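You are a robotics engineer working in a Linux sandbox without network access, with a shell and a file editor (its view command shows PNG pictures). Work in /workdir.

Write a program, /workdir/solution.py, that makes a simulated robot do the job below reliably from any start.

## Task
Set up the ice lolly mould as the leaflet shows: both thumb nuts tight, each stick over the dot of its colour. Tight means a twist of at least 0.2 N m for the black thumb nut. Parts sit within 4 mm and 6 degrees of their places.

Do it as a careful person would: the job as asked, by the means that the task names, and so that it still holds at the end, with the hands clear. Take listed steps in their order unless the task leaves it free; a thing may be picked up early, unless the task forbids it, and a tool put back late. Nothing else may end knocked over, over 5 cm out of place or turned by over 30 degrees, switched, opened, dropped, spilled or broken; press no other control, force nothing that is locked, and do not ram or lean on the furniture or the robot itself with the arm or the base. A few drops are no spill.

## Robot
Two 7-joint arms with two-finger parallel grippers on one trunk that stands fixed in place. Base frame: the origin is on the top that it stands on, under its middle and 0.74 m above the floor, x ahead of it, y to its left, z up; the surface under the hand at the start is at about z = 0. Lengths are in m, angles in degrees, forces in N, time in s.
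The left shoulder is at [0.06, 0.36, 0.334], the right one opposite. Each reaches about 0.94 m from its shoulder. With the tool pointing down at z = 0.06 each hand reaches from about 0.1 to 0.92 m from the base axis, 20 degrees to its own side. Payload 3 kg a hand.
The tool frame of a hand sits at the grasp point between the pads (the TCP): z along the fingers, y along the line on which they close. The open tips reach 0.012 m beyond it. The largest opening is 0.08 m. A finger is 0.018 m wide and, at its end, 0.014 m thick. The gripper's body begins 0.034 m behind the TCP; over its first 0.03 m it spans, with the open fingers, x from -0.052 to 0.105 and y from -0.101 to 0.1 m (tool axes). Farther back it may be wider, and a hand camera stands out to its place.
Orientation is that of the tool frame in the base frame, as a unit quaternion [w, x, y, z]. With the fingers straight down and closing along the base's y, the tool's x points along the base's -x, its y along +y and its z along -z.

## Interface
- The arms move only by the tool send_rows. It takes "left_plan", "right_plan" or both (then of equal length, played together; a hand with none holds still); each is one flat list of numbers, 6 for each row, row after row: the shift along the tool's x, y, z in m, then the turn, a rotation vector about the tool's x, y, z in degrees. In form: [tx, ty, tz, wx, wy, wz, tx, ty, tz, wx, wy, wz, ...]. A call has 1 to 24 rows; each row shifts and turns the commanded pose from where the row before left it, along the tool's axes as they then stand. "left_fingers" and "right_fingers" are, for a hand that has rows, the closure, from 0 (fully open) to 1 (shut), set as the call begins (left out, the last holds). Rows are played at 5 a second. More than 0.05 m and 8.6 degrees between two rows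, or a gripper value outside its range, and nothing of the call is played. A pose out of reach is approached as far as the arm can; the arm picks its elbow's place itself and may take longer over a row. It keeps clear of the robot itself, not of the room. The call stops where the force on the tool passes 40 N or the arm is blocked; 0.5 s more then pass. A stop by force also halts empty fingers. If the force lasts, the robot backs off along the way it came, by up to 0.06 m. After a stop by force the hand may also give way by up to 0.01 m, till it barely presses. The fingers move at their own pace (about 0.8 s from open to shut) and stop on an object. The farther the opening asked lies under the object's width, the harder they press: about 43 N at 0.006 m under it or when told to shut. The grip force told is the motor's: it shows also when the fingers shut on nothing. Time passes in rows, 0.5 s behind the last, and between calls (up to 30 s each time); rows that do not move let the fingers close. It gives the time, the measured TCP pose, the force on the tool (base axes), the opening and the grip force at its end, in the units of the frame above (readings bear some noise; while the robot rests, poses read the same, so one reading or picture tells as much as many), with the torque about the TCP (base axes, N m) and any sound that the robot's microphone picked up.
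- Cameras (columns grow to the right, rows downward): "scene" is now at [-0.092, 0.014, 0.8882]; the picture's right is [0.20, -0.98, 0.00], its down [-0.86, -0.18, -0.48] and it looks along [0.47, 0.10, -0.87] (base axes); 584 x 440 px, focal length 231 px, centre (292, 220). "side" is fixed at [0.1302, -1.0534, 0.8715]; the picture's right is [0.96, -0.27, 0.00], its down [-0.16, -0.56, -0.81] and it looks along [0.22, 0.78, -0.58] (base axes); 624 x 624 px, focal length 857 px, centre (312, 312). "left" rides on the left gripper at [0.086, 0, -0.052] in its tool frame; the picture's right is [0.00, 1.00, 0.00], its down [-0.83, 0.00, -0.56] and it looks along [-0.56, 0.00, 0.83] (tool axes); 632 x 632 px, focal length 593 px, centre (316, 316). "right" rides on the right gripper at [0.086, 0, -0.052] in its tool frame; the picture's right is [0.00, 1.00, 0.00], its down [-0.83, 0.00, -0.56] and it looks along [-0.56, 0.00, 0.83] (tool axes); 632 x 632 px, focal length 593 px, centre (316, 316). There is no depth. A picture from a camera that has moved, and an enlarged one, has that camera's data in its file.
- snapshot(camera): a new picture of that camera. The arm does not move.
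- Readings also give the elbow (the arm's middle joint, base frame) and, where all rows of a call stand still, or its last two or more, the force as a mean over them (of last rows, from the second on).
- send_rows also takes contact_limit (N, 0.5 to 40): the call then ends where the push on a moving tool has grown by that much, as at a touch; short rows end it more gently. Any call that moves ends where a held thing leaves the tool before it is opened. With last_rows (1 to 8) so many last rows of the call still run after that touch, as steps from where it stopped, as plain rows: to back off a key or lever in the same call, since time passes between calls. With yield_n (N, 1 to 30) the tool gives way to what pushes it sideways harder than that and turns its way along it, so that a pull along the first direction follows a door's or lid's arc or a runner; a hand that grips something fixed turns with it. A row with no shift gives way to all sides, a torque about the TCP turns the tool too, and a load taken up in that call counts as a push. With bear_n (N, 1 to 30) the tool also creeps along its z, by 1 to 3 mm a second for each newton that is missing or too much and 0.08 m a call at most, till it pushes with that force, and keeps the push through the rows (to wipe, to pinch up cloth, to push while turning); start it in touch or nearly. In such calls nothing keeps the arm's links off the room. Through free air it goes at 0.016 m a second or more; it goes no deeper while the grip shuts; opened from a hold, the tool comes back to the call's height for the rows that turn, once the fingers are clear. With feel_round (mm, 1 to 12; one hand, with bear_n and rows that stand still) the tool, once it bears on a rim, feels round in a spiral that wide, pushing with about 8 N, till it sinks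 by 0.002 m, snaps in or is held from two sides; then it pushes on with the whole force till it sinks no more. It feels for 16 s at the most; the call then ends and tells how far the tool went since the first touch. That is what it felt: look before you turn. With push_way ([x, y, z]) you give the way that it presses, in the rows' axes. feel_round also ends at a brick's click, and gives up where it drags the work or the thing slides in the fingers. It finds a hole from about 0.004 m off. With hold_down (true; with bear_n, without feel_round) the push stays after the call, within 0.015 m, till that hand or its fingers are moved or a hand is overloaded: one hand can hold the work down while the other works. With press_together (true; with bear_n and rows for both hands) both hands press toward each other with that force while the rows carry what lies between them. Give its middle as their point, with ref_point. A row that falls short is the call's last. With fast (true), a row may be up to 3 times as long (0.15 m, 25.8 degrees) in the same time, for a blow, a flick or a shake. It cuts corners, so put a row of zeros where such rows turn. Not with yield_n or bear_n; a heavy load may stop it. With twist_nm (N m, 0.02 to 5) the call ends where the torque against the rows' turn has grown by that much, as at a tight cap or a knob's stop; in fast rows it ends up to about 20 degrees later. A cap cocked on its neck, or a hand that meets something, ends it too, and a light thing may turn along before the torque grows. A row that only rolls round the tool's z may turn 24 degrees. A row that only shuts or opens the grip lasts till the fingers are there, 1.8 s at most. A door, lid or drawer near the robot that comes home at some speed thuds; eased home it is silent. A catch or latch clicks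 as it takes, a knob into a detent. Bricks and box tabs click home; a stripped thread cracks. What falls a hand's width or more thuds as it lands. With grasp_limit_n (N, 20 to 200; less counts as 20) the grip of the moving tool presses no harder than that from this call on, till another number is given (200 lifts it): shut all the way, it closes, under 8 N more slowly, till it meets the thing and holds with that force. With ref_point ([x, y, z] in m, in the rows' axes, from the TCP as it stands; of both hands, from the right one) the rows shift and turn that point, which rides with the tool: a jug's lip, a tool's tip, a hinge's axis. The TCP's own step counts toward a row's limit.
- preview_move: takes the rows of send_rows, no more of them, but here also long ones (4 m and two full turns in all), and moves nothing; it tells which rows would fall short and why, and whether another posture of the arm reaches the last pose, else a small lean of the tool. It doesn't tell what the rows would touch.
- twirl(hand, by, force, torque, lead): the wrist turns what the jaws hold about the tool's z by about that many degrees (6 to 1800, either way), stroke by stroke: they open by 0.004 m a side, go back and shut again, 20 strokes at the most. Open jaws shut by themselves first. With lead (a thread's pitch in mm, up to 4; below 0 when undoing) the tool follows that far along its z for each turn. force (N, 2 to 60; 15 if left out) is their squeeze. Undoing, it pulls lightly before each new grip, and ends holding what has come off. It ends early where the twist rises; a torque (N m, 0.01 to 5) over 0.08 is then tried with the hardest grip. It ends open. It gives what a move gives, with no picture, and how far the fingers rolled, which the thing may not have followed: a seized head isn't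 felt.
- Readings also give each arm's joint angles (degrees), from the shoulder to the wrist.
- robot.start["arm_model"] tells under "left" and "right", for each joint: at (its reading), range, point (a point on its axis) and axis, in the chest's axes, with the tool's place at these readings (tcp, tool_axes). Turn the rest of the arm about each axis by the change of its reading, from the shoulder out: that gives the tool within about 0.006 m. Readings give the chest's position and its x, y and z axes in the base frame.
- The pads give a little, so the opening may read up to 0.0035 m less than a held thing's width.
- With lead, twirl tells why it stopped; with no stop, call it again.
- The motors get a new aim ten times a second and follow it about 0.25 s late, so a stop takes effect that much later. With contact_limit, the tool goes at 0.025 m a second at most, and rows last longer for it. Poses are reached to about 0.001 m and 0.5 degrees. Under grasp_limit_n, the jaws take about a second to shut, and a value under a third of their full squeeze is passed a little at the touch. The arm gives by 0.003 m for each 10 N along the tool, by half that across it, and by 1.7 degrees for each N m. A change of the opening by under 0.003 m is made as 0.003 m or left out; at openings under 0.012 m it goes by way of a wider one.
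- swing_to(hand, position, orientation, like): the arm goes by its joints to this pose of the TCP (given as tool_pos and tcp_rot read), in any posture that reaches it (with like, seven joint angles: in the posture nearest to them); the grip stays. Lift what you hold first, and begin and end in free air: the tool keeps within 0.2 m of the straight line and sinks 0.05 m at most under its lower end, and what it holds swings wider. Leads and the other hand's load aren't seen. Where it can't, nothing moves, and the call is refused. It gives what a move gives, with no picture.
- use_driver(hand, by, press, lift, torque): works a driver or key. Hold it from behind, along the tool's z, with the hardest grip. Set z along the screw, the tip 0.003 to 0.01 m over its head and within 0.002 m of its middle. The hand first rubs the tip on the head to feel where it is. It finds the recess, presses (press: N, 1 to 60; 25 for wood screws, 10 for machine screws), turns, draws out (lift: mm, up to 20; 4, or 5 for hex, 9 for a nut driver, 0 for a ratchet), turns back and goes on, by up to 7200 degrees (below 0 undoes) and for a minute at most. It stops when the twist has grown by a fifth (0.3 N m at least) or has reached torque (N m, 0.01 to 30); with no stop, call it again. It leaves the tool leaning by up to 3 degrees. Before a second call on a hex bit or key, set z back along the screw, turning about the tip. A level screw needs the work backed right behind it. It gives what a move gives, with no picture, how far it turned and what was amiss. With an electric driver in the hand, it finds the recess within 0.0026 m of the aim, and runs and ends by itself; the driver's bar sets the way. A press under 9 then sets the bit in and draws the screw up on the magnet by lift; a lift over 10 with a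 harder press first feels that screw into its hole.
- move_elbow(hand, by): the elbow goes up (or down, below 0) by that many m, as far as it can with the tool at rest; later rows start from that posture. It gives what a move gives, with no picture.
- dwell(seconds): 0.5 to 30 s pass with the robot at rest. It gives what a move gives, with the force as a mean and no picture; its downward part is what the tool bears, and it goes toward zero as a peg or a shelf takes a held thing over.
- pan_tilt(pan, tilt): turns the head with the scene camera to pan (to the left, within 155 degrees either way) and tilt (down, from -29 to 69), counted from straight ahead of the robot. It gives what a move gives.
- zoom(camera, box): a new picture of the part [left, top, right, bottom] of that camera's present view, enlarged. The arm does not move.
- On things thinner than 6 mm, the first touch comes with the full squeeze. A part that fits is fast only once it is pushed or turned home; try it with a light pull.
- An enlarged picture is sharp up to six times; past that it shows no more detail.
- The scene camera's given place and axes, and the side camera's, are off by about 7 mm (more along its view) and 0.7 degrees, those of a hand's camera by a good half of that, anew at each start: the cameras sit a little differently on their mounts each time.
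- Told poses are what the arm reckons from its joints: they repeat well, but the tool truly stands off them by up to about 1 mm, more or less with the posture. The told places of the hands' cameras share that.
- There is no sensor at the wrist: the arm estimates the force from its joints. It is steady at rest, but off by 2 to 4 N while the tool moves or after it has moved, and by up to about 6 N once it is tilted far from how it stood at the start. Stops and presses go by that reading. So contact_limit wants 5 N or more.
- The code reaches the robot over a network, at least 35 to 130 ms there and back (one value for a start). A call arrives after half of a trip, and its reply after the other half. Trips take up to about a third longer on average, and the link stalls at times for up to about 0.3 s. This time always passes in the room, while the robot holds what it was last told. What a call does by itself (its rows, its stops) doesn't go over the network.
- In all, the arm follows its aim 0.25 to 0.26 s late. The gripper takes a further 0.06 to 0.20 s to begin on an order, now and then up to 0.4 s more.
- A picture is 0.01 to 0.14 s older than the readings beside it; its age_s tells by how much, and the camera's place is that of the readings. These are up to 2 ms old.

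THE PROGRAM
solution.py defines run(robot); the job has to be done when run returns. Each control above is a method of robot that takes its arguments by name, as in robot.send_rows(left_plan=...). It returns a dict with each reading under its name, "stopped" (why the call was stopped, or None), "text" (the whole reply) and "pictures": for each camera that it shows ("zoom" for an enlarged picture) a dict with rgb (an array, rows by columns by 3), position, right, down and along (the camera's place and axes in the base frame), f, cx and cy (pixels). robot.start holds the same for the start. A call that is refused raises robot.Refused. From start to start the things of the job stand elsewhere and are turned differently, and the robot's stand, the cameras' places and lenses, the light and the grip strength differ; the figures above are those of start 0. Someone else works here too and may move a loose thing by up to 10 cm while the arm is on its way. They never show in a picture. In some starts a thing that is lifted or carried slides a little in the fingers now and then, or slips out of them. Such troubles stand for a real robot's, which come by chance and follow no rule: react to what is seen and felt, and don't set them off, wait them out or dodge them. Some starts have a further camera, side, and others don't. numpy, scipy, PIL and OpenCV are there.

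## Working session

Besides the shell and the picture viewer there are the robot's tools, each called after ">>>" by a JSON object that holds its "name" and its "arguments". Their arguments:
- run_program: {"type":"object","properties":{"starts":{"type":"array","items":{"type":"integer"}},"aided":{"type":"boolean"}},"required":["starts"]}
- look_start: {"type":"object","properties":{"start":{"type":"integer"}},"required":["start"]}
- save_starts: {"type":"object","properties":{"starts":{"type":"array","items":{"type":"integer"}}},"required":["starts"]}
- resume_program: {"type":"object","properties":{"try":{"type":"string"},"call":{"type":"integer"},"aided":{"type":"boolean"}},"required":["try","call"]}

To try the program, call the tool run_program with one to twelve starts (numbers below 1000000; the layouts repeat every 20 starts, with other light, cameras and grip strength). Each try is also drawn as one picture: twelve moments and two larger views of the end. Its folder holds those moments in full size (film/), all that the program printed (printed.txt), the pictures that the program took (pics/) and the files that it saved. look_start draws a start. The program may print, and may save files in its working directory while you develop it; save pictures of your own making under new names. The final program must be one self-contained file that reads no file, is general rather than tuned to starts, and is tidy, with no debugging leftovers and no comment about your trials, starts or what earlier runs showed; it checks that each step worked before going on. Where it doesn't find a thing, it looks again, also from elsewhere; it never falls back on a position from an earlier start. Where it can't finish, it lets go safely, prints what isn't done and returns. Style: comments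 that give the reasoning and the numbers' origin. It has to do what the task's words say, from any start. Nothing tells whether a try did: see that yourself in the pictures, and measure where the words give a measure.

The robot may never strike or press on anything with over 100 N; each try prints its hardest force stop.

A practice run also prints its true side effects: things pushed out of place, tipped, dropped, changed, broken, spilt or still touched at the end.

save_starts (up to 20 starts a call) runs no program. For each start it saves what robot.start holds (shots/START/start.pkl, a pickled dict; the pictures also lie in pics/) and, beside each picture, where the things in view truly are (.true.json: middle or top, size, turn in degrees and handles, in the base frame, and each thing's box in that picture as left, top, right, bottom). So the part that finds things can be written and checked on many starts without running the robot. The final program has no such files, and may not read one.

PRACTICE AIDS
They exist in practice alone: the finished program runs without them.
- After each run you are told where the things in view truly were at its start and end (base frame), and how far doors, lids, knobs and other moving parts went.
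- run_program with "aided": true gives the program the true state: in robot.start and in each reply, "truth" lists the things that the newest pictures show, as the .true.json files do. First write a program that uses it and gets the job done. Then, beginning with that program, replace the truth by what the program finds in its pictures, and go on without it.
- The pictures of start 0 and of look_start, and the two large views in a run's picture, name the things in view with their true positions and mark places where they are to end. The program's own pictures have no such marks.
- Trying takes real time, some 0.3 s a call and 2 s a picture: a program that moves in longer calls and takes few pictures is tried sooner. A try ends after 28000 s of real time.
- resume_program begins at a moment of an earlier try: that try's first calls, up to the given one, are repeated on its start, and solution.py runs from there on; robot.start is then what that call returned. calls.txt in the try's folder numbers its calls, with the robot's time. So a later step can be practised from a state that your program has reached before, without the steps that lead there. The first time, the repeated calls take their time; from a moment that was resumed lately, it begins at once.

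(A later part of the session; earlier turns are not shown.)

>>> {"name": "run_program", "arguments": {"starts": [140,141,142,143,144,145,146,147,148,149,150,151]}}

```text
start 140: the program ran to its end; ended at 1492 s after 996 calls; force stops 1, the hardest at 40 N; side effects: none; picture: runs/032_start140/film.png
truly, at the start (base frame, m): lolly mould frame middle [0.291, 0.13, 0.056], turned -90.0 degrees; lolly mould cup middle [0.406, 0.235, 0.041], turned -138.0 degrees; lolly stick middle [0.317, -0.189, 0.055], turned -76.0 degrees; lolly mould cup middle [0.184, 0.13, 0.041], turned -27.0 degrees; lolly stick middle [0.38, -0.112, 0.055], turned -76.0 degrees; lolly mould cup middle [0.47, 0.14, 0.041], turned -50.0 degrees; lolly stick middle [0.331, -0.248, 0.055], turned -76.0 degrees; lolly mould cup middle [0.232, 0.587, 0.041], turned -52.0 degrees; lolly stick middle [0.394, -0.17, 0.055], turned -76.0 degrees; lolly mould cup middle [0.149, 0.223, 0.041], turned 168.0 degrees; lolly stick middle [0.409, -0.228, 0.055], turned -76.0 degrees; lolly mould cup middle [0.531, 0.546, 0.041], turned 179.0 degrees; lolly stick middle [0.302, -0.131, 0.055], turned -76.0 degrees; stick guide bar middle [0.327, -0.313, 0.034], turned 14.0 degrees; black thumb nut middle [0.203, -0.169, 0.028], turned -76.0 degrees; black thumb nut middle [0.223, -0.247, 0.028], turned -76.0 degrees
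truly, at the end (base frame, m): lolly mould frame middle [0.289, 0.125, 0.056], turned -91.0 degrees; lolly mould cup middle [0.289, 0.107, 0.05], turned -91.0 degrees; lolly stick middle [0.29, 0.107, 0.09], turned 89.0 degrees; lolly mould cup middle [0.29, 0.179, 0.05], turned -91.0 degrees; lolly stick middle [0.29, 0.179, 0.09], turned -92.0 degrees; lolly mould cup middle [0.29, 0.143, 0.05], turned -91.0 degrees; lolly stick middle [0.289, 0.071, 0.09], turned 89.0 degrees; lolly mould cup middle [0.289, 0.071, 0.05], turned 89.0 degrees; lolly stick middle [0.291, 0.216, 0.09], turned -92.0 degrees; lolly mould cup middle [0.291, 0.215, 0.05], turned 89.0 degrees; lolly stick middle [0.291, 0.143, 0.09], turned 88.0 degrees; lolly mould cup middle [0.288, 0.035, 0.05], turned 89.0 degrees; lolly stick middle [0.289, 0.035, 0.09], turned 89.0 degrees; stick guide bar middle [0.29, 0.125, 0.095], turned 89.0 degrees; black thumb nut middle [0.291, 0.251, 0.107], turned -153.0 degrees; black thumb nut middle [0.287, -0.001, 0.107], turned 91.0 degrees
The mould is set up, and both nuts are tight.

start 141: the program ran to its end; ended at 1363 s after 850 calls; force stops 0; side effects: none; picture: runs/032_start141/film.png
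truly, at the start (base frame, m): lolly mould frame middle [0.281, -0.211, 0.056], turned -88.0 degrees; lolly mould cup middle [0.122, -0.101, 0.041], turned 158.0 degrees; lolly stick middle [0.34, -0.493, 0.055], turned -78.0 degrees; lolly mould cup middle [0.127, 0.231, 0.041], turned -61.0 degrees; lolly stick middle [0.407, -0.419, 0.055], turned -78.0 degrees; lolly mould cup middle [0.407, -0.252, 0.041], turned 86.0 degrees; lolly stick middle [0.352, -0.552, 0.055], turned -78.0 degrees; lolly mould cup middle [0.524, 0.299, 0.041], turned 100.0 degrees; lolly stick middle [0.419, -0.477, 0.055], turned -78.0 degrees; lolly mould cup middle [0.141, 0.056, 0.041], turned -129.0 degrees; lolly stick middle [0.431, -0.536, 0.055], turned -78.0 degrees; lolly mould cup middle [0.312, 0.335, 0.041], turned 28.0 degrees; lolly stick middle [0.328, -0.435, 0.055], turned -78.0 degrees; stick guide bar middle [0.345, -0.618, 0.034], turned 12.0 degrees; black thumb nut middle [0.228, -0.468, 0.028], turned -78.0 degrees; black thumb nut middle [0.244, -0.547, 0.028], turned -78.0 degrees
truly, at the end (base frame, m): lolly mould frame middle [0.278, -0.21, 0.056], turned -89.0 degrees; lolly mould cup middle [0.279, -0.263, 0.05], turned -89.0 degrees; lolly stick middle [0.28, -0.228, 0.09], turned -89.0 degrees; lolly mould cup middle [0.277, -0.156, 0.05], turned 91.0 degrees; lolly stick middle [0.277, -0.155, 0.09], turned -89.0 degrees; lolly mould cup middle [0.28, -0.299, 0.05], turned 91.0 degrees; lolly stick middle [0.28, -0.263, 0.09], turned -89.0 degrees; lolly stick middle [0.278, -0.119, 0.09], turned -89.0 degrees; lolly mould cup middle [0.278, -0.228, 0.05], turned -89.0 degrees; lolly stick middle [0.278, -0.191, 0.09], turned -89.0 degrees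; lolly mould cup middle [0.277, -0.12, 0.05], turned -89.0 degrees; lolly stick middle [0.279, -0.3, 0.09], turned -89.0 degrees; stick guide bar middle [0.279, -0.209, 0.095], turned 91.0 degrees; black thumb nut middle [0.276, -0.084, 0.107], turned -102.0 degrees; black thumb nut middle [0.281, -0.336, 0.107], turned 38.0 degrees; pistachio praline middle [0.325, 0.9, 0.016], turned -50.0 degrees
Trouble: the thumb nut is not where it was.
The mould is set up, and both nuts are tight.

start 142: the program ran to its end; ended at 1198 s after 721 calls; force stops 0; side effects: none; picture: runs/032_start142/film.png
truly, at the start (base frame, m): lolly mould frame middle [0.315, 0.151, 0.056], turned 5.0 degrees; lolly mould cup middle [0.475, 0.329, 0.041], turned 24.0 degrees; lolly stick middle [0.325, -0.098, 0.055], turned -105.0 degrees; lolly mould cup middle [0.285, 0.53, 0.045], turned -90.0 degrees; lolly stick middle [0.418, -0.06, 0.055], turned -105.0 degrees; lolly mould cup middle [0.286, 0.317, 0.041], turned -90.0 degrees; lolly stick middle [0.31, -0.156, 0.055], turned -105.0 degrees; lolly mould cup middle [0.339, 0.727, 0.041], turned -13.0 degrees; lolly stick middle [0.402, -0.118, 0.055], turned -105.0 degrees; lolly mould cup middle [0.485, 0.726, 0.041], turned 163.0 degrees; lolly stick middle [0.387, -0.176, 0.055], turned -105.0 degrees; lolly mould cup middle [0.513, 0.503, 0.041], turned 158.0 degrees; lolly stick middle [0.341, -0.04, 0.055], turned -105.0 degrees; stick guide bar middle [0.274, -0.211, 0.034], turned -15.0 degrees; black thumb nut middle [0.236, -0.025, 0.028], turned -105.0 degrees; black thumb nut middle [0.215, -0.102, 0.028], turned -105.0 degrees
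truly, at the end (base frame, m): lolly mould frame middle [0.314, 0.149, 0.056], turned 5.0 degrees; lolly mould cup middle [0.332, 0.15, 0.05], turned 5.0 degrees; lolly stick middle [0.224, 0.141, 0.09], turned 6.0 degrees; lolly mould cup middle [0.26, 0.145, 0.05], turned -175.0 degrees; lolly stick middle [0.403, 0.158, 0.09], turned -175.0 degrees; lolly mould cup middle [0.224, 0.141, 0.05], turned -175.0 degrees; lolly stick middle [0.367, 0.155, 0.09], turned -175.0 degrees; lolly mould cup middle [0.367, 0.154, 0.05], turned -175.0 degrees; lolly stick middle [0.331, 0.151, 0.09], turned 6.0 degrees; lolly mould cup middle [0.403, 0.157, 0.05], turned 5.0 degrees; lolly stick middle [0.295, 0.148, 0.09], turned 6.0 degrees; lolly mould cup middle [0.296, 0.148, 0.05], turned -175.0 degrees; lolly stick middle [0.26, 0.144, 0.09], turned 6.0 degrees; stick guide bar middle [0.313, 0.149, 0.095], turned -175.0 degrees; black thumb nut middle [0.188, 0.138, 0.107], turned -83.0 degrees; black thumb nut middle [0.439, 0.16, 0.107], turned -15.0 degrees
The mould is set up, and both nuts are tight.

start 143: the program ran to its end; ended at 1441 s after 752 calls; force stops 0; side effects: none; picture: runs/032_start143/film.png
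truly, at the start (base frame, m): lolly mould frame middle [0.22, 0.016, 0.056], turned 16.0 degrees; lolly mould cup middle [0.33, 0.531, 0.041], turned 74.0 degrees; lolly stick middle [0.335, -0.237, 0.055], turned -84.0 degrees; lolly mould cup middle [0.285, 0.33, 0.045], turned -90.0 degrees; lolly stick middle [0.408, -0.169, 0.055], turned -84.0 degrees; lolly mould cup middle [0.438, -0.046, 0.041], turned -154.0 degrees; lolly stick middle [0.341, -0.296, 0.055], turned -84.0 degrees; lolly mould cup middle [0.224, 0.158, 0.041], turned -101.0 degrees; lolly stick middle [0.415, -0.228, 0.055], turned -84.0 degrees; lolly mould cup middle [0.405, 0.33, 0.045], turned -90.0 degrees; lolly stick middle [0.421, -0.288, 0.055], turned -84.0 degrees; lolly mould cup middle [0.458, 0.023, 0.041], turned -110.0 degrees; lolly stick middle [0.329, -0.177, 0.055], turned -84.0 degrees; stick guide bar middle [0.328, -0.361, 0.034], turned 6.0 degrees; black thumb nut middle [0.226, -0.201, 0.028], turned -84.0 degrees; black thumb nut middle [0.234, -0.28, 0.028], turned -84.0 degrees
truly, at the end (base frame, m): lolly mould frame middle [0.219, 0.015, 0.056], turned 16.0 degrees; lolly mould cup middle [0.132, -0.01, 0.05], turned 16.0 degrees; lolly stick middle [0.236, 0.02, 0.09], turned 16.0 degrees; lolly mould cup middle [0.167, 0.0, 0.05], turned 16.0 degrees; lolly stick middle [0.167, 0.001, 0.09], turned 16.0 degrees; lolly mould cup middle [0.305, 0.04, 0.05], turned 16.0 degrees; lolly stick middle [0.27, 0.03, 0.09], turned -164.0 degrees; lolly mould cup middle [0.236, 0.02, 0.05], turned 16.0 degrees; lolly stick middle [0.132, -0.01, 0.09], turned 16.0 degrees; lolly mould cup middle [0.271, 0.03, 0.05], turned -164.0 degrees; lolly stick middle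 [0.201, 0.01, 0.09], turned 16.0 degrees; lolly mould cup middle [0.202, 0.01, 0.05], turned 16.0 degrees; lolly stick middle [0.305, 0.041, 0.09], turned -164.0 degrees; stick guide bar middle [0.218, 0.016, 0.095], turned -164.0 degrees; black thumb nut middle [0.098, -0.02, 0.107], turned 56.0 degrees; black thumb nut middle [0.34, 0.05, 0.107], turned 67.0 degrees
The mould is set up, and both nuts are tight.

start 144: the program ran to its end; ended at 1248 s after 745 calls; force stops 0; side effects: none; picture: runs/032_start144/film.png
truly, at the start (base frame, m): lolly mould frame middle [0.254, -0.137, 0.056], turned -7.0 degrees; lolly mould cup middle [0.435, 0.319, 0.041], turned -103.0 degrees; lolly stick middle [0.348, -0.403, 0.055], turned -111.0 degrees; lolly mould cup middle [0.175, 0.055, 0.041], turned -91.0 degrees; lolly stick middle [0.444, -0.375, 0.055], turned -111.0 degrees; lolly mould cup middle [0.103, -0.014, 0.041], turned -86.0 degrees; lolly stick middle [0.327, -0.46, 0.055], turned -111.0 degrees; lolly mould cup middle [0.333, 0.35, 0.041], turned -166.0 degrees; lolly stick middle [0.423, -0.431, 0.055], turned -111.0 degrees; lolly mould cup middle [0.405, 0.13, 0.045], turned -90.0 degrees; lolly stick middle [0.402, -0.488, 0.055], turned -111.0 degrees; lolly mould cup middle [0.459, -0.13, 0.041], turned -97.0 degrees; lolly stick middle [0.369, -0.347, 0.055], turned -111.0 degrees; stick guide bar middle [0.286, -0.511, 0.034], turned -21.0 degrees; black thumb nut middle [0.266, -0.322, 0.028], turned -111.0 degrees; black thumb nut middle [0.238, -0.397, 0.028], turned -111.0 degrees
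truly, at the end (base frame, m): lolly mould frame middle [0.253, -0.134, 0.056], turned -8.0 degrees; lolly mould cup middle [0.236, -0.131, 0.05], turned -8.0 degrees; lolly stick middle [0.164, -0.121, 0.09], turned -8.0 degrees; lolly mould cup middle [0.306, -0.141, 0.05], turned 172.0 degrees; lolly stick middle [0.342, -0.148, 0.09], turned 173.0 degrees; lolly mould cup middle [0.165, -0.121, 0.05], turned -8.0 degrees; lolly stick middle [0.236, -0.132, 0.09], turned -6.0 degrees; lolly mould cup middle [0.343, -0.146, 0.05], turned -8.0 degrees; lolly stick middle [0.271, -0.137, 0.09], turned -7.0 degrees; lolly mould cup middle [0.2, -0.126, 0.05], turned -8.0 degrees; lolly stick middle [0.307, -0.143, 0.09], turned -7.0 degrees; lolly mould cup middle [0.271, -0.136, 0.05], turned 172.0 degrees; lolly stick middle [0.2, -0.126, 0.09], turned 172.0 degrees; stick guide bar middle [0.253, -0.134, 0.095], turned -8.0 degrees; black thumb nut middle [0.128, -0.116, 0.107], turned -103.0 degrees; black thumb nut middle [0.378, -0.152, 0.107], turned -49.0 degrees
The mould is set up, and both nuts are tight.

start 145: the program ran to its end; ended at 1340 s after 739 calls; force stops 0; side effects: none; picture: runs/032_start145/film.png
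truly, at the start (base frame, m): lolly mould frame middle [0.201, 0.149, 0.056], turned -172.0 degrees; lolly mould cup middle [0.263, 0.37, 0.041], turned 160.0 degrees; lolly stick middle [0.312, -0.087, 0.055], turned -89.0 degrees; lolly mould cup middle [0.307, 0.528, 0.045], turned -90.0 degrees; lolly stick middle [0.391, -0.025, 0.055], turned -89.0 degrees; lolly mould cup middle [0.466, 0.212, 0.041], turned -124.0 degrees; lolly stick middle [0.314, -0.147, 0.055], turned -89.0 degrees; lolly mould cup middle [0.154, 0.486, 0.041], turned 105.0 degrees; lolly stick middle [0.392, -0.085, 0.055], turned -89.0 degrees; lolly mould cup middle [0.356, 0.332, 0.041], turned -120.0 degrees; lolly stick middle [0.394, -0.145, 0.055], turned -89.0 degrees; lolly mould cup middle [0.321, 0.687, 0.041], turned -168.0 degrees; lolly stick middle [0.311, -0.027, 0.055], turned -89.0 degrees; stick guide bar middle [0.295, -0.21, 0.034], turned 1.0 degrees; black thumb nut middle [0.207, -0.042, 0.028], turned -89.0 degrees; black thumb nut middle [0.208, -0.122, 0.028], turned -89.0 degrees
truly, at the end (base frame, m): lolly mould frame middle [0.199, 0.146, 0.056], turned -173.0 degrees; lolly mould cup middle [0.217, 0.149, 0.05], turned 7.0 degrees; lolly stick middle [0.181, 0.144, 0.09], turned 8.0 degrees; lolly mould cup middle [0.253, 0.154, 0.05], turned -173.0 degrees; lolly stick middle [0.252, 0.153, 0.09], turned 8.0 degrees; lolly mould cup middle [0.182, 0.144, 0.05], turned 7.0 degrees; lolly stick middle [0.145, 0.141, 0.09], turned -173.0 degrees; lolly mould cup middle [0.11, 0.135, 0.05], turned 7.0 degrees; lolly stick middle [0.288, 0.158, 0.09], turned 7.0 degrees; lolly mould cup middle [0.146, 0.14, 0.05], turned 7.0 degrees; lolly stick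 middle [0.217, 0.149, 0.09], turned 7.0 degrees; lolly mould cup middle [0.289, 0.158, 0.05], turned -173.0 degrees; lolly stick middle [0.11, 0.135, 0.09], turned 7.0 degrees; stick guide bar middle [0.199, 0.147, 0.095], turned 7.0 degrees; black thumb nut middle [0.074, 0.13, 0.107], turned -28.0 degrees; black thumb nut middle [0.324, 0.162, 0.107], turned -6.0 degrees
The mould is set up, and both nuts are tight.

start 146: the program ran to its end; ended at 1713 s after 966 calls; force stops 0; side effects: none; picture: runs/032_start146/film.png
truly, at the start (base frame, m): lolly mould frame middle [0.35, 0.23, 0.056], turned -90.0 degrees; lolly mould cup middle [0.528, 0.547, 0.041], turned -78.0 degrees; lolly stick middle [0.331, -0.063, 0.055], turned -100.0 degrees; lolly mould cup middle [0.399, 0.74, 0.041], turned -69.0 degrees; lolly stick middle [0.42, -0.017, 0.055], turned -100.0 degrees; lolly mould cup middle [0.18, 0.453, 0.041], turned 145.0 degrees; lolly stick middle [0.321, -0.122, 0.055], turned -100.0 degrees; lolly mould cup middle [0.153, 0.69, 0.041], turned -56.0 degrees; lolly stick middle [0.41, -0.076, 0.055], turned -100.0 degrees; lolly mould cup middle [0.222, 0.2, 0.041], turned 46.0 degrees; lolly stick middle [0.4, -0.135, 0.055], turned -100.0 degrees; lolly mould cup middle [0.477, 0.202, 0.041], turned -22.0 degrees; lolly stick middle [0.341, -0.004, 0.055], turned -100.0 degrees; stick guide bar middle [0.291, -0.18, 0.034], turned -10.0 degrees; black thumb nut middle [0.236, 0.002, 0.028], turned -100.0 degrees; black thumb nut middle [0.222, -0.077, 0.028], turned -100.0 degrees
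truly, at the end (base frame, m): lolly mould frame middle [0.349, 0.229, 0.056], turned -90.0 degrees; lolly mould cup middle [0.349, 0.14, 0.05], turned 90.0 degrees; lolly stick middle [0.349, 0.211, 0.09], turned 90.0 degrees; lolly mould cup middle [0.349, 0.175, 0.05], turned -90.0 degrees; lolly stick middle [0.348, 0.283, 0.09], turned -90.0 degrees; lolly mould cup middle [0.349, 0.283, 0.05], turned -90.0 degrees; lolly stick middle [0.348, 0.247, 0.09], turned -91.0 degrees; lolly mould cup middle [0.349, 0.211, 0.05], turned 90.0 degrees; lolly stick middle [0.349, 0.318, 0.09], turned -91.0 degrees; lolly mould cup middle [0.349, 0.32, 0.05], turned 90.0 degrees; lolly stick middle [0.347, 0.175, 0.09], turned -90.0 degrees; lolly mould cup middle [0.349, 0.247, 0.05], turned -90.0 degrees; lolly stick middle [0.348, 0.138, 0.09], turned -90.0 degrees; stick guide bar middle [0.348, 0.229, 0.095], turned 90.0 degrees; black thumb nut middle [0.349, 0.355, 0.107], turned 33.0 degrees; black thumb nut middle [0.348, 0.103, 0.107], turned 110.0 degrees
Trouble: the cup slipped out of the fingers.
Trouble: the thumb nut has slid in the fingers.
Trouble: the pink stick slipped out of the fingers.
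Trouble: the yellow stick slipped out of the fingers.
The mould is set up, and both nuts are tight.

start 147: the program ran to its end; ended at 1383 s after 796 calls; force stops 0; side effects: none; picture: runs/032_start147/film.png
truly, at the start (base frame, m): lolly mould frame middle [0.297, 0.0, 0.056], turned -93.0 degrees; lolly mould cup middle [0.15, 0.147, 0.041], turned -176.0 degrees; lolly stick middle [0.37, -0.268, 0.055], turned -89.0 degrees; lolly mould cup middle [0.16, 0.046, 0.041], turned -25.0 degrees; lolly stick middle [0.449, -0.207, 0.055], turned -89.0 degrees; lolly mould cup middle [0.472, 0.004, 0.041], turned -3.0 degrees; lolly stick middle [0.371, -0.328, 0.055], turned -89.0 degrees; lolly mould cup middle [0.468, 0.522, 0.041], turned 36.0 degrees; lolly stick middle [0.45, -0.267, 0.055], turned -89.0 degrees; lolly mould cup middle [0.509, 0.289, 0.041], turned -169.0 degrees; lolly stick middle [0.451, -0.327, 0.055], turned -89.0 degrees; lolly mould cup middle [0.441, -0.072, 0.041], turned 7.0 degrees; lolly stick middle [0.369, -0.208, 0.055], turned -89.0 degrees; stick guide bar middle [0.352, -0.391, 0.034], turned 1.0 degrees; black thumb nut middle [0.265, -0.222, 0.028], turned -89.0 degrees; black thumb nut middle [0.266, -0.302, 0.028], turned -89.0 degrees
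truly, at the end (base frame, m): lolly mould frame middle [0.295, 0.0, 0.056], turned -94.0 degrees; lolly mould cup middle [0.294, -0.019, 0.05], turned -94.0 degrees; lolly stick middle [0.302, 0.089, 0.09], turned -94.0 degrees; lolly mould cup middle [0.291, -0.054, 0.05], turned -94.0 degrees; lolly stick middle [0.288, -0.09, 0.09], turned -94.0 degrees; lolly mould cup middle [0.299, 0.053, 0.05], turned -94.0 degrees; lolly stick middle [0.29, -0.054, 0.09], turned -94.0 degrees; lolly mould cup middle [0.289, -0.09, 0.05], turned -94.0 degrees; lolly stick middle [0.294, -0.018, 0.09], turned 86.0 degrees; lolly mould cup middle [0.296, 0.017, 0.05], turned 87.0 degrees; lolly stick middle [0.296, 0.018, 0.09], turned -94.0 degrees; lolly mould cup middle [0.301, 0.089, 0.05], turned -94.0 degrees; lolly stick middle [0.299, 0.053, 0.09], turned 86.0 degrees; stick guide bar middle [0.295, 0.0, 0.095], turned 86.0 degrees; black thumb nut middle [0.303, 0.125, 0.107], turned -69.0 degrees; black thumb nut middle [0.286, -0.126, 0.107], turned -74.0 degrees
Trouble: the cup slipped out of the fingers.
The mould is set up, and both nuts are tight.

start 148: the program ran to its end; ended at 1532 s after 832 calls; force stops 1, the hardest at 40 N; side effects: none; picture: runs/032_start148/film.png
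truly, at the start (base frame, m): lolly mould frame middle [0.31, 0.203, 0.056], turned -91.0 degrees; lolly mould cup middle [0.285, 0.61, 0.045], turned -90.0 degrees; lolly stick middle [0.33, -0.092, 0.055], turned -93.0 degrees; lolly mould cup middle [0.353, 0.7, 0.041], turned -101.0 degrees; lolly stick middle [0.413, -0.036, 0.055], turned -93.0 degrees; lolly mould cup middle [0.436, 0.238, 0.041], turned 19.0 degrees; lolly stick middle [0.327, -0.152, 0.055], turned -93.0 degrees; lolly mould cup middle [0.439, 0.311, 0.041], turned 40.0 degrees; lolly stick middle [0.41, -0.096, 0.055], turned -93.0 degrees; lolly mould cup middle [0.405, 0.53, 0.045], turned -90.0 degrees; lolly stick middle [0.407, -0.156, 0.055], turned -93.0 degrees; lolly mould cup middle [0.405, 0.45, 0.045], turned -90.0 degrees; lolly stick middle [0.333, -0.032, 0.055], turned -93.0 degrees; stick guide bar middle [0.304, -0.213, 0.034], turned -3.0 degrees; black thumb nut middle [0.228, -0.039, 0.028], turned -93.0 degrees; black thumb nut middle [0.224, -0.119, 0.028], turned -93.0 degrees
truly, at the end (base frame, m): lolly mould frame middle [0.31, 0.202, 0.056], turned -91.0 degrees; lolly mould cup middle [0.31, 0.185, 0.05], turned 90.0 degrees; lolly stick middle [0.31, 0.185, 0.09], turned -91.0 degrees; lolly mould cup middle [0.308, 0.112, 0.05], turned -91.0 degrees; lolly stick middle [0.309, 0.114, 0.09], turned 89.0 degrees; lolly mould cup middle [0.311, 0.256, 0.05], turned 89.0 degrees; lolly stick middle [0.309, 0.149, 0.09], turned -91.0 degrees; lolly mould cup middle [0.311, 0.292, 0.05], turned 89.0 degrees; lolly stick middle [0.311, 0.293, 0.09], turned -91.0 degrees; lolly mould cup middle [0.311, 0.22, 0.05], turned 89.0 degrees; lolly stick middle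 [0.311, 0.221, 0.09], turned 89.0 degrees; lolly mould cup middle [0.309, 0.149, 0.05], turned 89.0 degrees; lolly stick middle [0.312, 0.256, 0.09], turned 89.0 degrees; stick guide bar middle [0.31, 0.203, 0.095], turned 89.0 degrees; black thumb nut middle [0.312, 0.328, 0.107], turned 98.0 degrees; black thumb nut middle [0.308, 0.076, 0.107], turned -175.0 degrees
Trouble: the left arm fell short: None.
Trouble: the thumb nut is not where it was.
The mould is set up, and both nuts are tight.

start 149: the program ran to its end; ended at 1351 s after 762 calls; force stops 0; side effects: none; picture: runs/032_start149/film.png
truly, at the start (base frame, m): lolly mould frame middle [0.268, -0.126, 0.056], turned -179.0 degrees; lolly mould cup middle [0.168, 0.021, 0.041], turned -75.0 degrees; lolly stick middle [0.346, -0.405, 0.055], turned -106.0 degrees; lolly mould cup middle [0.398, -0.001, 0.041], turned 162.0 degrees; lolly stick middle [0.44, -0.37, 0.055], turned -106.0 degrees; lolly mould cup middle [0.182, 0.206, 0.041], turned 3.0 degrees; lolly stick middle [0.329, -0.462, 0.055], turned -106.0 degrees; lolly mould cup middle [0.537, 0.409, 0.041], turned -3.0 degrees; lolly stick middle [0.423, -0.427, 0.055], turned -106.0 degrees; lolly mould cup middle [0.272, 0.02, 0.041], turned 89.0 degrees; lolly stick middle [0.406, -0.485, 0.055], turned -106.0 degrees; lolly mould cup middle [0.469, -0.05, 0.041], turned -5.0 degrees; lolly stick middle [0.363, -0.347, 0.055], turned -106.0 degrees; stick guide bar middle [0.293, -0.517, 0.034], turned -16.0 degrees; black thumb nut middle [0.259, -0.33, 0.028], turned -106.0 degrees; black thumb nut middle [0.236, -0.407, 0.028], turned -106.0 degrees
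truly, at the end (base frame, m): lolly mould frame middle [0.267, -0.124, 0.056], turned -180.0 degrees; lolly mould cup middle [0.178, -0.125, 0.05], turned 0.0 degrees; lolly stick middle [0.249, -0.124, 0.09], turned 0.0 degrees; lolly mould cup middle [0.213, -0.125, 0.05], turned -179.0 degrees; lolly stick middle [0.321, -0.125, 0.09], turned 0.0 degrees; lolly mould cup middle [0.357, -0.124, 0.05], turned 0.0 degrees; lolly stick middle [0.214, -0.126, 0.09], turned 0.0 degrees; lolly mould cup middle [0.249, -0.125, 0.05], turned 0.0 degrees; lolly stick middle [0.357, -0.124, 0.09], turned 0.0 degrees; lolly mould cup middle [0.321, -0.124, 0.05], turned 0.0 degrees; lolly stick middle [0.285, -0.125, 0.09], turned 0.0 degrees; lolly mould cup middle [0.286, -0.124, 0.05], turned -180.0 degrees; lolly stick middle [0.177, -0.125, 0.09], turned 0.0 degrees; stick guide bar middle [0.267, -0.125, 0.095], turned 0.0 degrees; black thumb nut middle [0.141, -0.125, 0.107], turned -94.0 degrees; black thumb nut middle [0.393, -0.123, 0.107], turned 130.0 degrees
The mould is set up, and both nuts are tight.

start 150: the program ran to its end; ended at 1221 s after 668 calls; force stops 0; side effects: none; picture: runs/032_start150/film.png
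truly, at the start (base frame, m): lolly mould frame middle [0.234, 0.119, 0.056], turned -132.0 degrees; lolly mould cup middle [0.322, 0.605, 0.041], turned 92.0 degrees; lolly stick middle [0.384, -0.144, 0.055], turned -90.0 degrees; lolly mould cup middle [0.285, 0.43, 0.045], turned -90.0 degrees; lolly stick middle [0.463, -0.083, 0.055], turned -90.0 degrees; lolly mould cup middle [0.44, 0.271, 0.041], turned -22.0 degrees; lolly stick middle [0.384, -0.204, 0.055], turned -90.0 degrees; lolly mould cup middle [0.418, 0.633, 0.041], turned 0.0 degrees; lolly stick middle [0.464, -0.143, 0.055], turned -90.0 degrees; lolly mould cup middle [0.431, 0.152, 0.041], turned 67.0 degrees; lolly stick middle [0.464, -0.203, 0.055], turned -90.0 degrees; lolly mould cup middle [0.447, 0.016, 0.041], turned 69.0 degrees; lolly stick middle [0.383, -0.084, 0.055], turned -90.0 degrees; stick guide bar middle [0.364, -0.267, 0.034], turned 0.0 degrees; black thumb nut middle [0.278, -0.097, 0.028], turned -90.0 degrees; black thumb nut middle [0.279, -0.177, 0.028], turned -90.0 degrees
truly, at the end (base frame, m): lolly mould frame middle [0.234, 0.119, 0.056], turned -132.0 degrees; lolly mould cup middle [0.198, 0.079, 0.05], turned -132.0 degrees; lolly stick middle [0.295, 0.185, 0.09], turned 48.0 degrees; lolly mould cup middle [0.221, 0.105, 0.05], turned 48.0 degrees; lolly stick middle [0.27, 0.159, 0.09], turned 48.0 degrees; lolly mould cup middle [0.27, 0.159, 0.05], turned -132.0 degrees; lolly stick middle [0.198, 0.078, 0.09], turned 48.0 degrees; lolly mould cup middle [0.173, 0.052, 0.05], turned -132.0 degrees; lolly stick middle [0.222, 0.105, 0.09], turned -132.0 degrees; lolly mould cup middle [0.294, 0.185, 0.05], turned -132.0 degrees; lolly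 stick middle [0.247, 0.132, 0.09], turned 48.0 degrees; lolly mould cup middle [0.246, 0.133, 0.05], turned 48.0 degrees; lolly stick middle [0.174, 0.052, 0.09], turned 48.0 degrees; stick guide bar middle [0.234, 0.119, 0.095], turned 48.0 degrees; black thumb nut middle [0.318, 0.212, 0.107], turned 121.0 degrees; black thumb nut middle [0.15, 0.025, 0.107], turned 54.0 degrees
The mould is set up, and both nuts are tight.

start 151: the program ran to its end; ended at 1499 s after 818 calls; force stops 0; side effects: none; picture: runs/032_start151/film.png
truly, at the start (base frame, m): lolly mould frame middle [0.262, -0.105, 0.056], turned -149.0 degrees; lolly mould cup middle [0.094, 0.103, 0.041], turned 73.0 degrees; lolly stick middle [0.345, -0.382, 0.055], turned -85.0 degrees; lolly mould cup middle [0.146, 0.222, 0.041], turned -40.0 degrees; lolly stick middle [0.419, -0.315, 0.055], turned -85.0 degrees; lolly mould cup middle [0.377, 0.065, 0.041], turned 177.0 degrees; lolly stick middle [0.35, -0.441, 0.055], turned -85.0 degrees; lolly mould cup middle [0.548, 0.319, 0.041], turned 20.0 degrees; lolly stick middle [0.425, -0.375, 0.055], turned -85.0 degrees; lolly mould cup middle [0.237, 0.44, 0.041], turned -58.0 degrees; lolly stick middle [0.43, -0.435, 0.055], turned -85.0 degrees; lolly mould cup middle [0.382, 0.423, 0.041], turned 158.0 degrees; lolly stick middle [0.34, -0.322, 0.055], turned -85.0 degrees; stick guide bar middle [0.335, -0.506, 0.034], turned 5.0 degrees; black thumb nut middle [0.236, -0.344, 0.028], turned -85.0 degrees; black thumb nut middle [0.243, -0.423, 0.028], turned -85.0 degrees
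truly, at the end (base frame, m): lolly mould frame middle [0.261, -0.103, 0.056], turned -149.0 degrees; lolly mould cup middle [0.337, -0.056, 0.05], turned 31.0 degrees; lolly stick middle [0.244, -0.112, 0.09], turned 31.0 degrees; lolly mould cup middle [0.276, -0.093, 0.05], turned 31.0 degrees; lolly stick middle [0.307, -0.075, 0.09], turned 31.0 degrees; lolly mould cup middle [0.307, -0.075, 0.05], turned 31.0 degrees; lolly stick middle [0.214, -0.131, 0.09], turned 31.0 degrees; lolly mould cup middle [0.184, -0.149, 0.05], turned -149.0 degrees; lolly stick middle [0.338, -0.057, 0.09], turned 31.0 degrees; lolly mould cup middle [0.246, -0.111, 0.05], turned 31.0 degrees; lolly stick middle [0.276, -0.094, 0.09], turned 31.0 degrees; lolly mould cup middle [0.214, -0.131, 0.05], turned 31.0 degrees; lolly stick middle [0.183, -0.148, 0.09], turned -149.0 degrees; stick guide bar middle [0.26, -0.103, 0.095], turned 31.0 degrees; black thumb nut middle [0.369, -0.038, 0.107], turned 16.0 degrees; black thumb nut middle [0.153, -0.167, 0.107], turned 7.0 degrees
Trouble: the right arm fell short: None.
Trouble: the left arm has no clear way.
Trouble: the thumb nut is not where it was.
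The mould is set up, and both nuts are tight.
```

```bash
cd /workdir; ls runs/032_start140 runs/032_start140/film; grep -n -i "force on the tool\|40" runs/032_start140/calls.txt | head -5; head -5 runs/032_start140/calls.txt; cat runs/032_start140/printed.txt | head
```

```text
runs/032_start140:
calls.txt
film
film.png
pics
printed.txt
solution.py

runs/032_start140/film:
00_0s.png
01_34s.png
02_107s.png
03_151s.png
04_237s.png
05_330s.png
06_513s.png
07_703s.png
08_886s.png
09_1040s.png
10_1288s.png
11_1492s.png
40:40 69.9 s swing_to
140:140 228.9 s send_rows
150:150 240.1 s send_rows
226:226 340.8 s send_rows
240:240 354.6 s snapshot
1 1.2 s send_rows
2 2.4 s send_rows
3 6.0 s swing_to
4 9.7 s swing_to
5 9.7 s snapshot
The mould is set up, and both nuts are tight.
```

View /workdir/runs/032_start141/film.png

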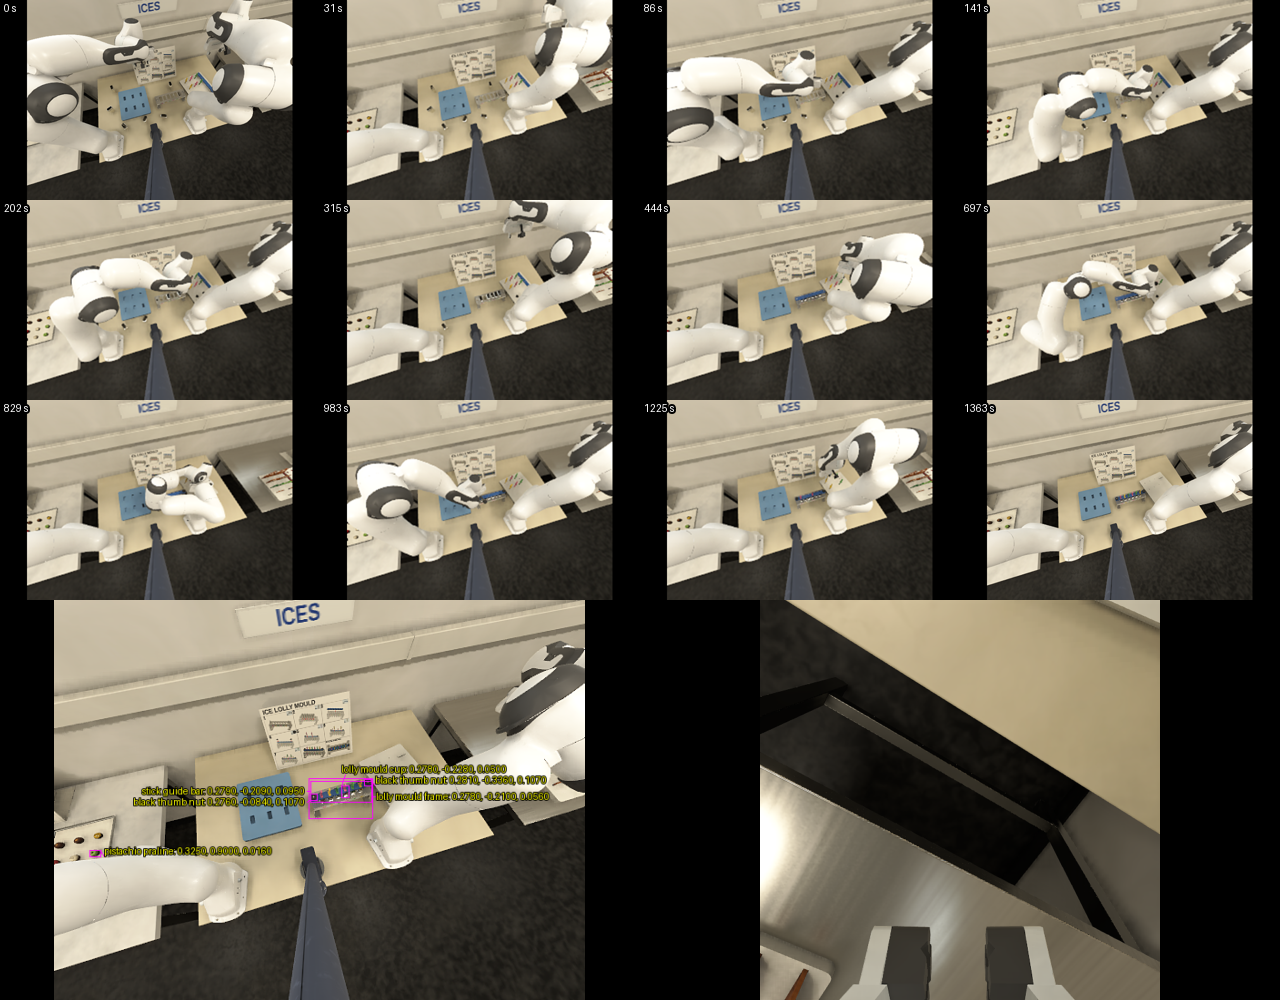

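```bash
cd /workdir; cat pn; ls runs/032_start141/pics | tail -12; tail -12 runs/032_start141/calls.txt; cat offp.py | head -60
```

```text
#!/usr/bin/env python3
"""pn RUN from to [step] | pn RUN = n n n: pictures of pics/, upright, in v/a.png"""
import sys,os,glob,cv2,numpy as np
S=int(os.environ.get('S',260)); C=int(os.environ.get('C',6))
fs=sorted(glob.glob(f'runs/{sys.argv[1]}/pics/*.png'),key=lambda f:int(os.path.basename(f).split('_')[0]))
num=lambda f:int(os.path.basename(f).split('_')[0])
if sys.argv[2]=='=': fs=[f for f in fs if num(f) in map(int,sys.argv[3:])]
else: fs=[f for f in fs if int(sys.argv[2])<=num(f)<=int(sys.argv[3])][::int((sys.argv[4:]+[1])[0])]
M=np.zeros((S*((len(fs)+C-1)//C),S*min(C,len(fs)),3),'u1')
for k,f in enumerate(fs):
    im=cv2.imread(f); im=cv2.resize(im if 'scene' in f else im[::-1,::-1],(S,S),interpolation=cv2.INTER_AREA); cv2.putText(im,os.path.basename(f)[:-4],(2,14),0,.45,(0,0,255)); M[k//C*S:k//C*S+S,k%C*S:k%C*S+S]=im
cv2.imwrite('v/a.png',M); print(len(fs))
886_right.json
886_right.png
889_right.json
889_right.png
892_right.json
892_right.png
899_right.json
899_right.png
902_right.json
902_right.png
905_right.json
905_right.png
838 1344.0 s send_rows
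839 1344.8 s send_rows
840 1344.8 s snapshot
841 1349.6 s swing_to
842 1350.4 s send_rows
843 1350.5 s snapshot
844 1355.5 s swing_to
845 1356.3 s send_rows
846 1356.4 s snapshot
847 1358.3 s swing_to
848 1360.5 s swing_to
849 1362.8 s swing_to
"""offline from pics/ of a run without dev logs"""
from off import *
import json,os
def pview(b,run,n,gap=0.08):
    f=glob.glob(f'runs/{run}/pics/{n:03d}_*.png')[0]; p=json.load(open(f[:-3]+'json')); p['rgb']=cv2.imread(f)[...,::-1].copy()
    side=f[:-4].split('_')[-1]
    if side=='scene': return View(p)
    arm=b.arms[side=='right']; T=View(p).told@inv(MOUNT)
    arm.readings.update({side+'_tool_pos':T[:3,3],side+'_tcp_rot':np.roll(Rotation.from_matrix(T[:3,:3]).as_quat(),1),side+'_finger_gap':gap})
    v=View(p,arm); v.raw=p['rgb']; return v
def pjob(run):
    s=int(run.split('start')[1])%20
    class R: Refused=Exception; start=pickle.load(open(f'shots/{s}/start.pkl','rb'))
    b=Job(R); f=f'runs/{run}/cal.pkl'
    if not os.path.exists(f):
        ns=sorted(int(os.path.basename(x).split('_')[0]) for x in glob.glob(f'runs/{run}/pics/*.png')); ns=[n for n in ns if n][:15]
        A=[pview(b,run,n) for n in ns]; sc=A[0]; V=A[1:7]
        b.things=[Thing(LEAFLET,find_leaflet(sc,V))]
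        b.frame=Thing(FRAME,level(best_fit(FRAME,V,pose(),UNCALIBRATED,b.blockers()),0)); b.things.append(b.frame); W=[]
        for a in b.arms[::-1]:
            L=[v for v in A[7:] if v.arm is a and abs(norm(v.camera[:3,3]-apply(b.frame.pose,(0,0,DECK_Z)))-.29)<.02]+[None]*4; b.view_of=lambda *x:L.pop(0)
            W+=b.calibrate(a,[v for v in V if v.arm is a],0)
        b.read_dots(W); b.ends=b.table_ends(V); b.find_boards(V); del b.view_of
        pickle.dump(dict(things=[(t.shape.name,t.pose,t.seat) for t in b.things],mounts=[a.mount for a in b.arms],aims=[a.aim for a in b.arms],dots=b.dots,ends=b.ends),open(f,'wb'))
    dev.restore(b,f); return b
def seat_all(b,*shapes):
    for sh in shapes:
        for s in b.seats(sh):
            t=Thing(sh,s.pose); t.seat=s.index; b.things.append(t)
```

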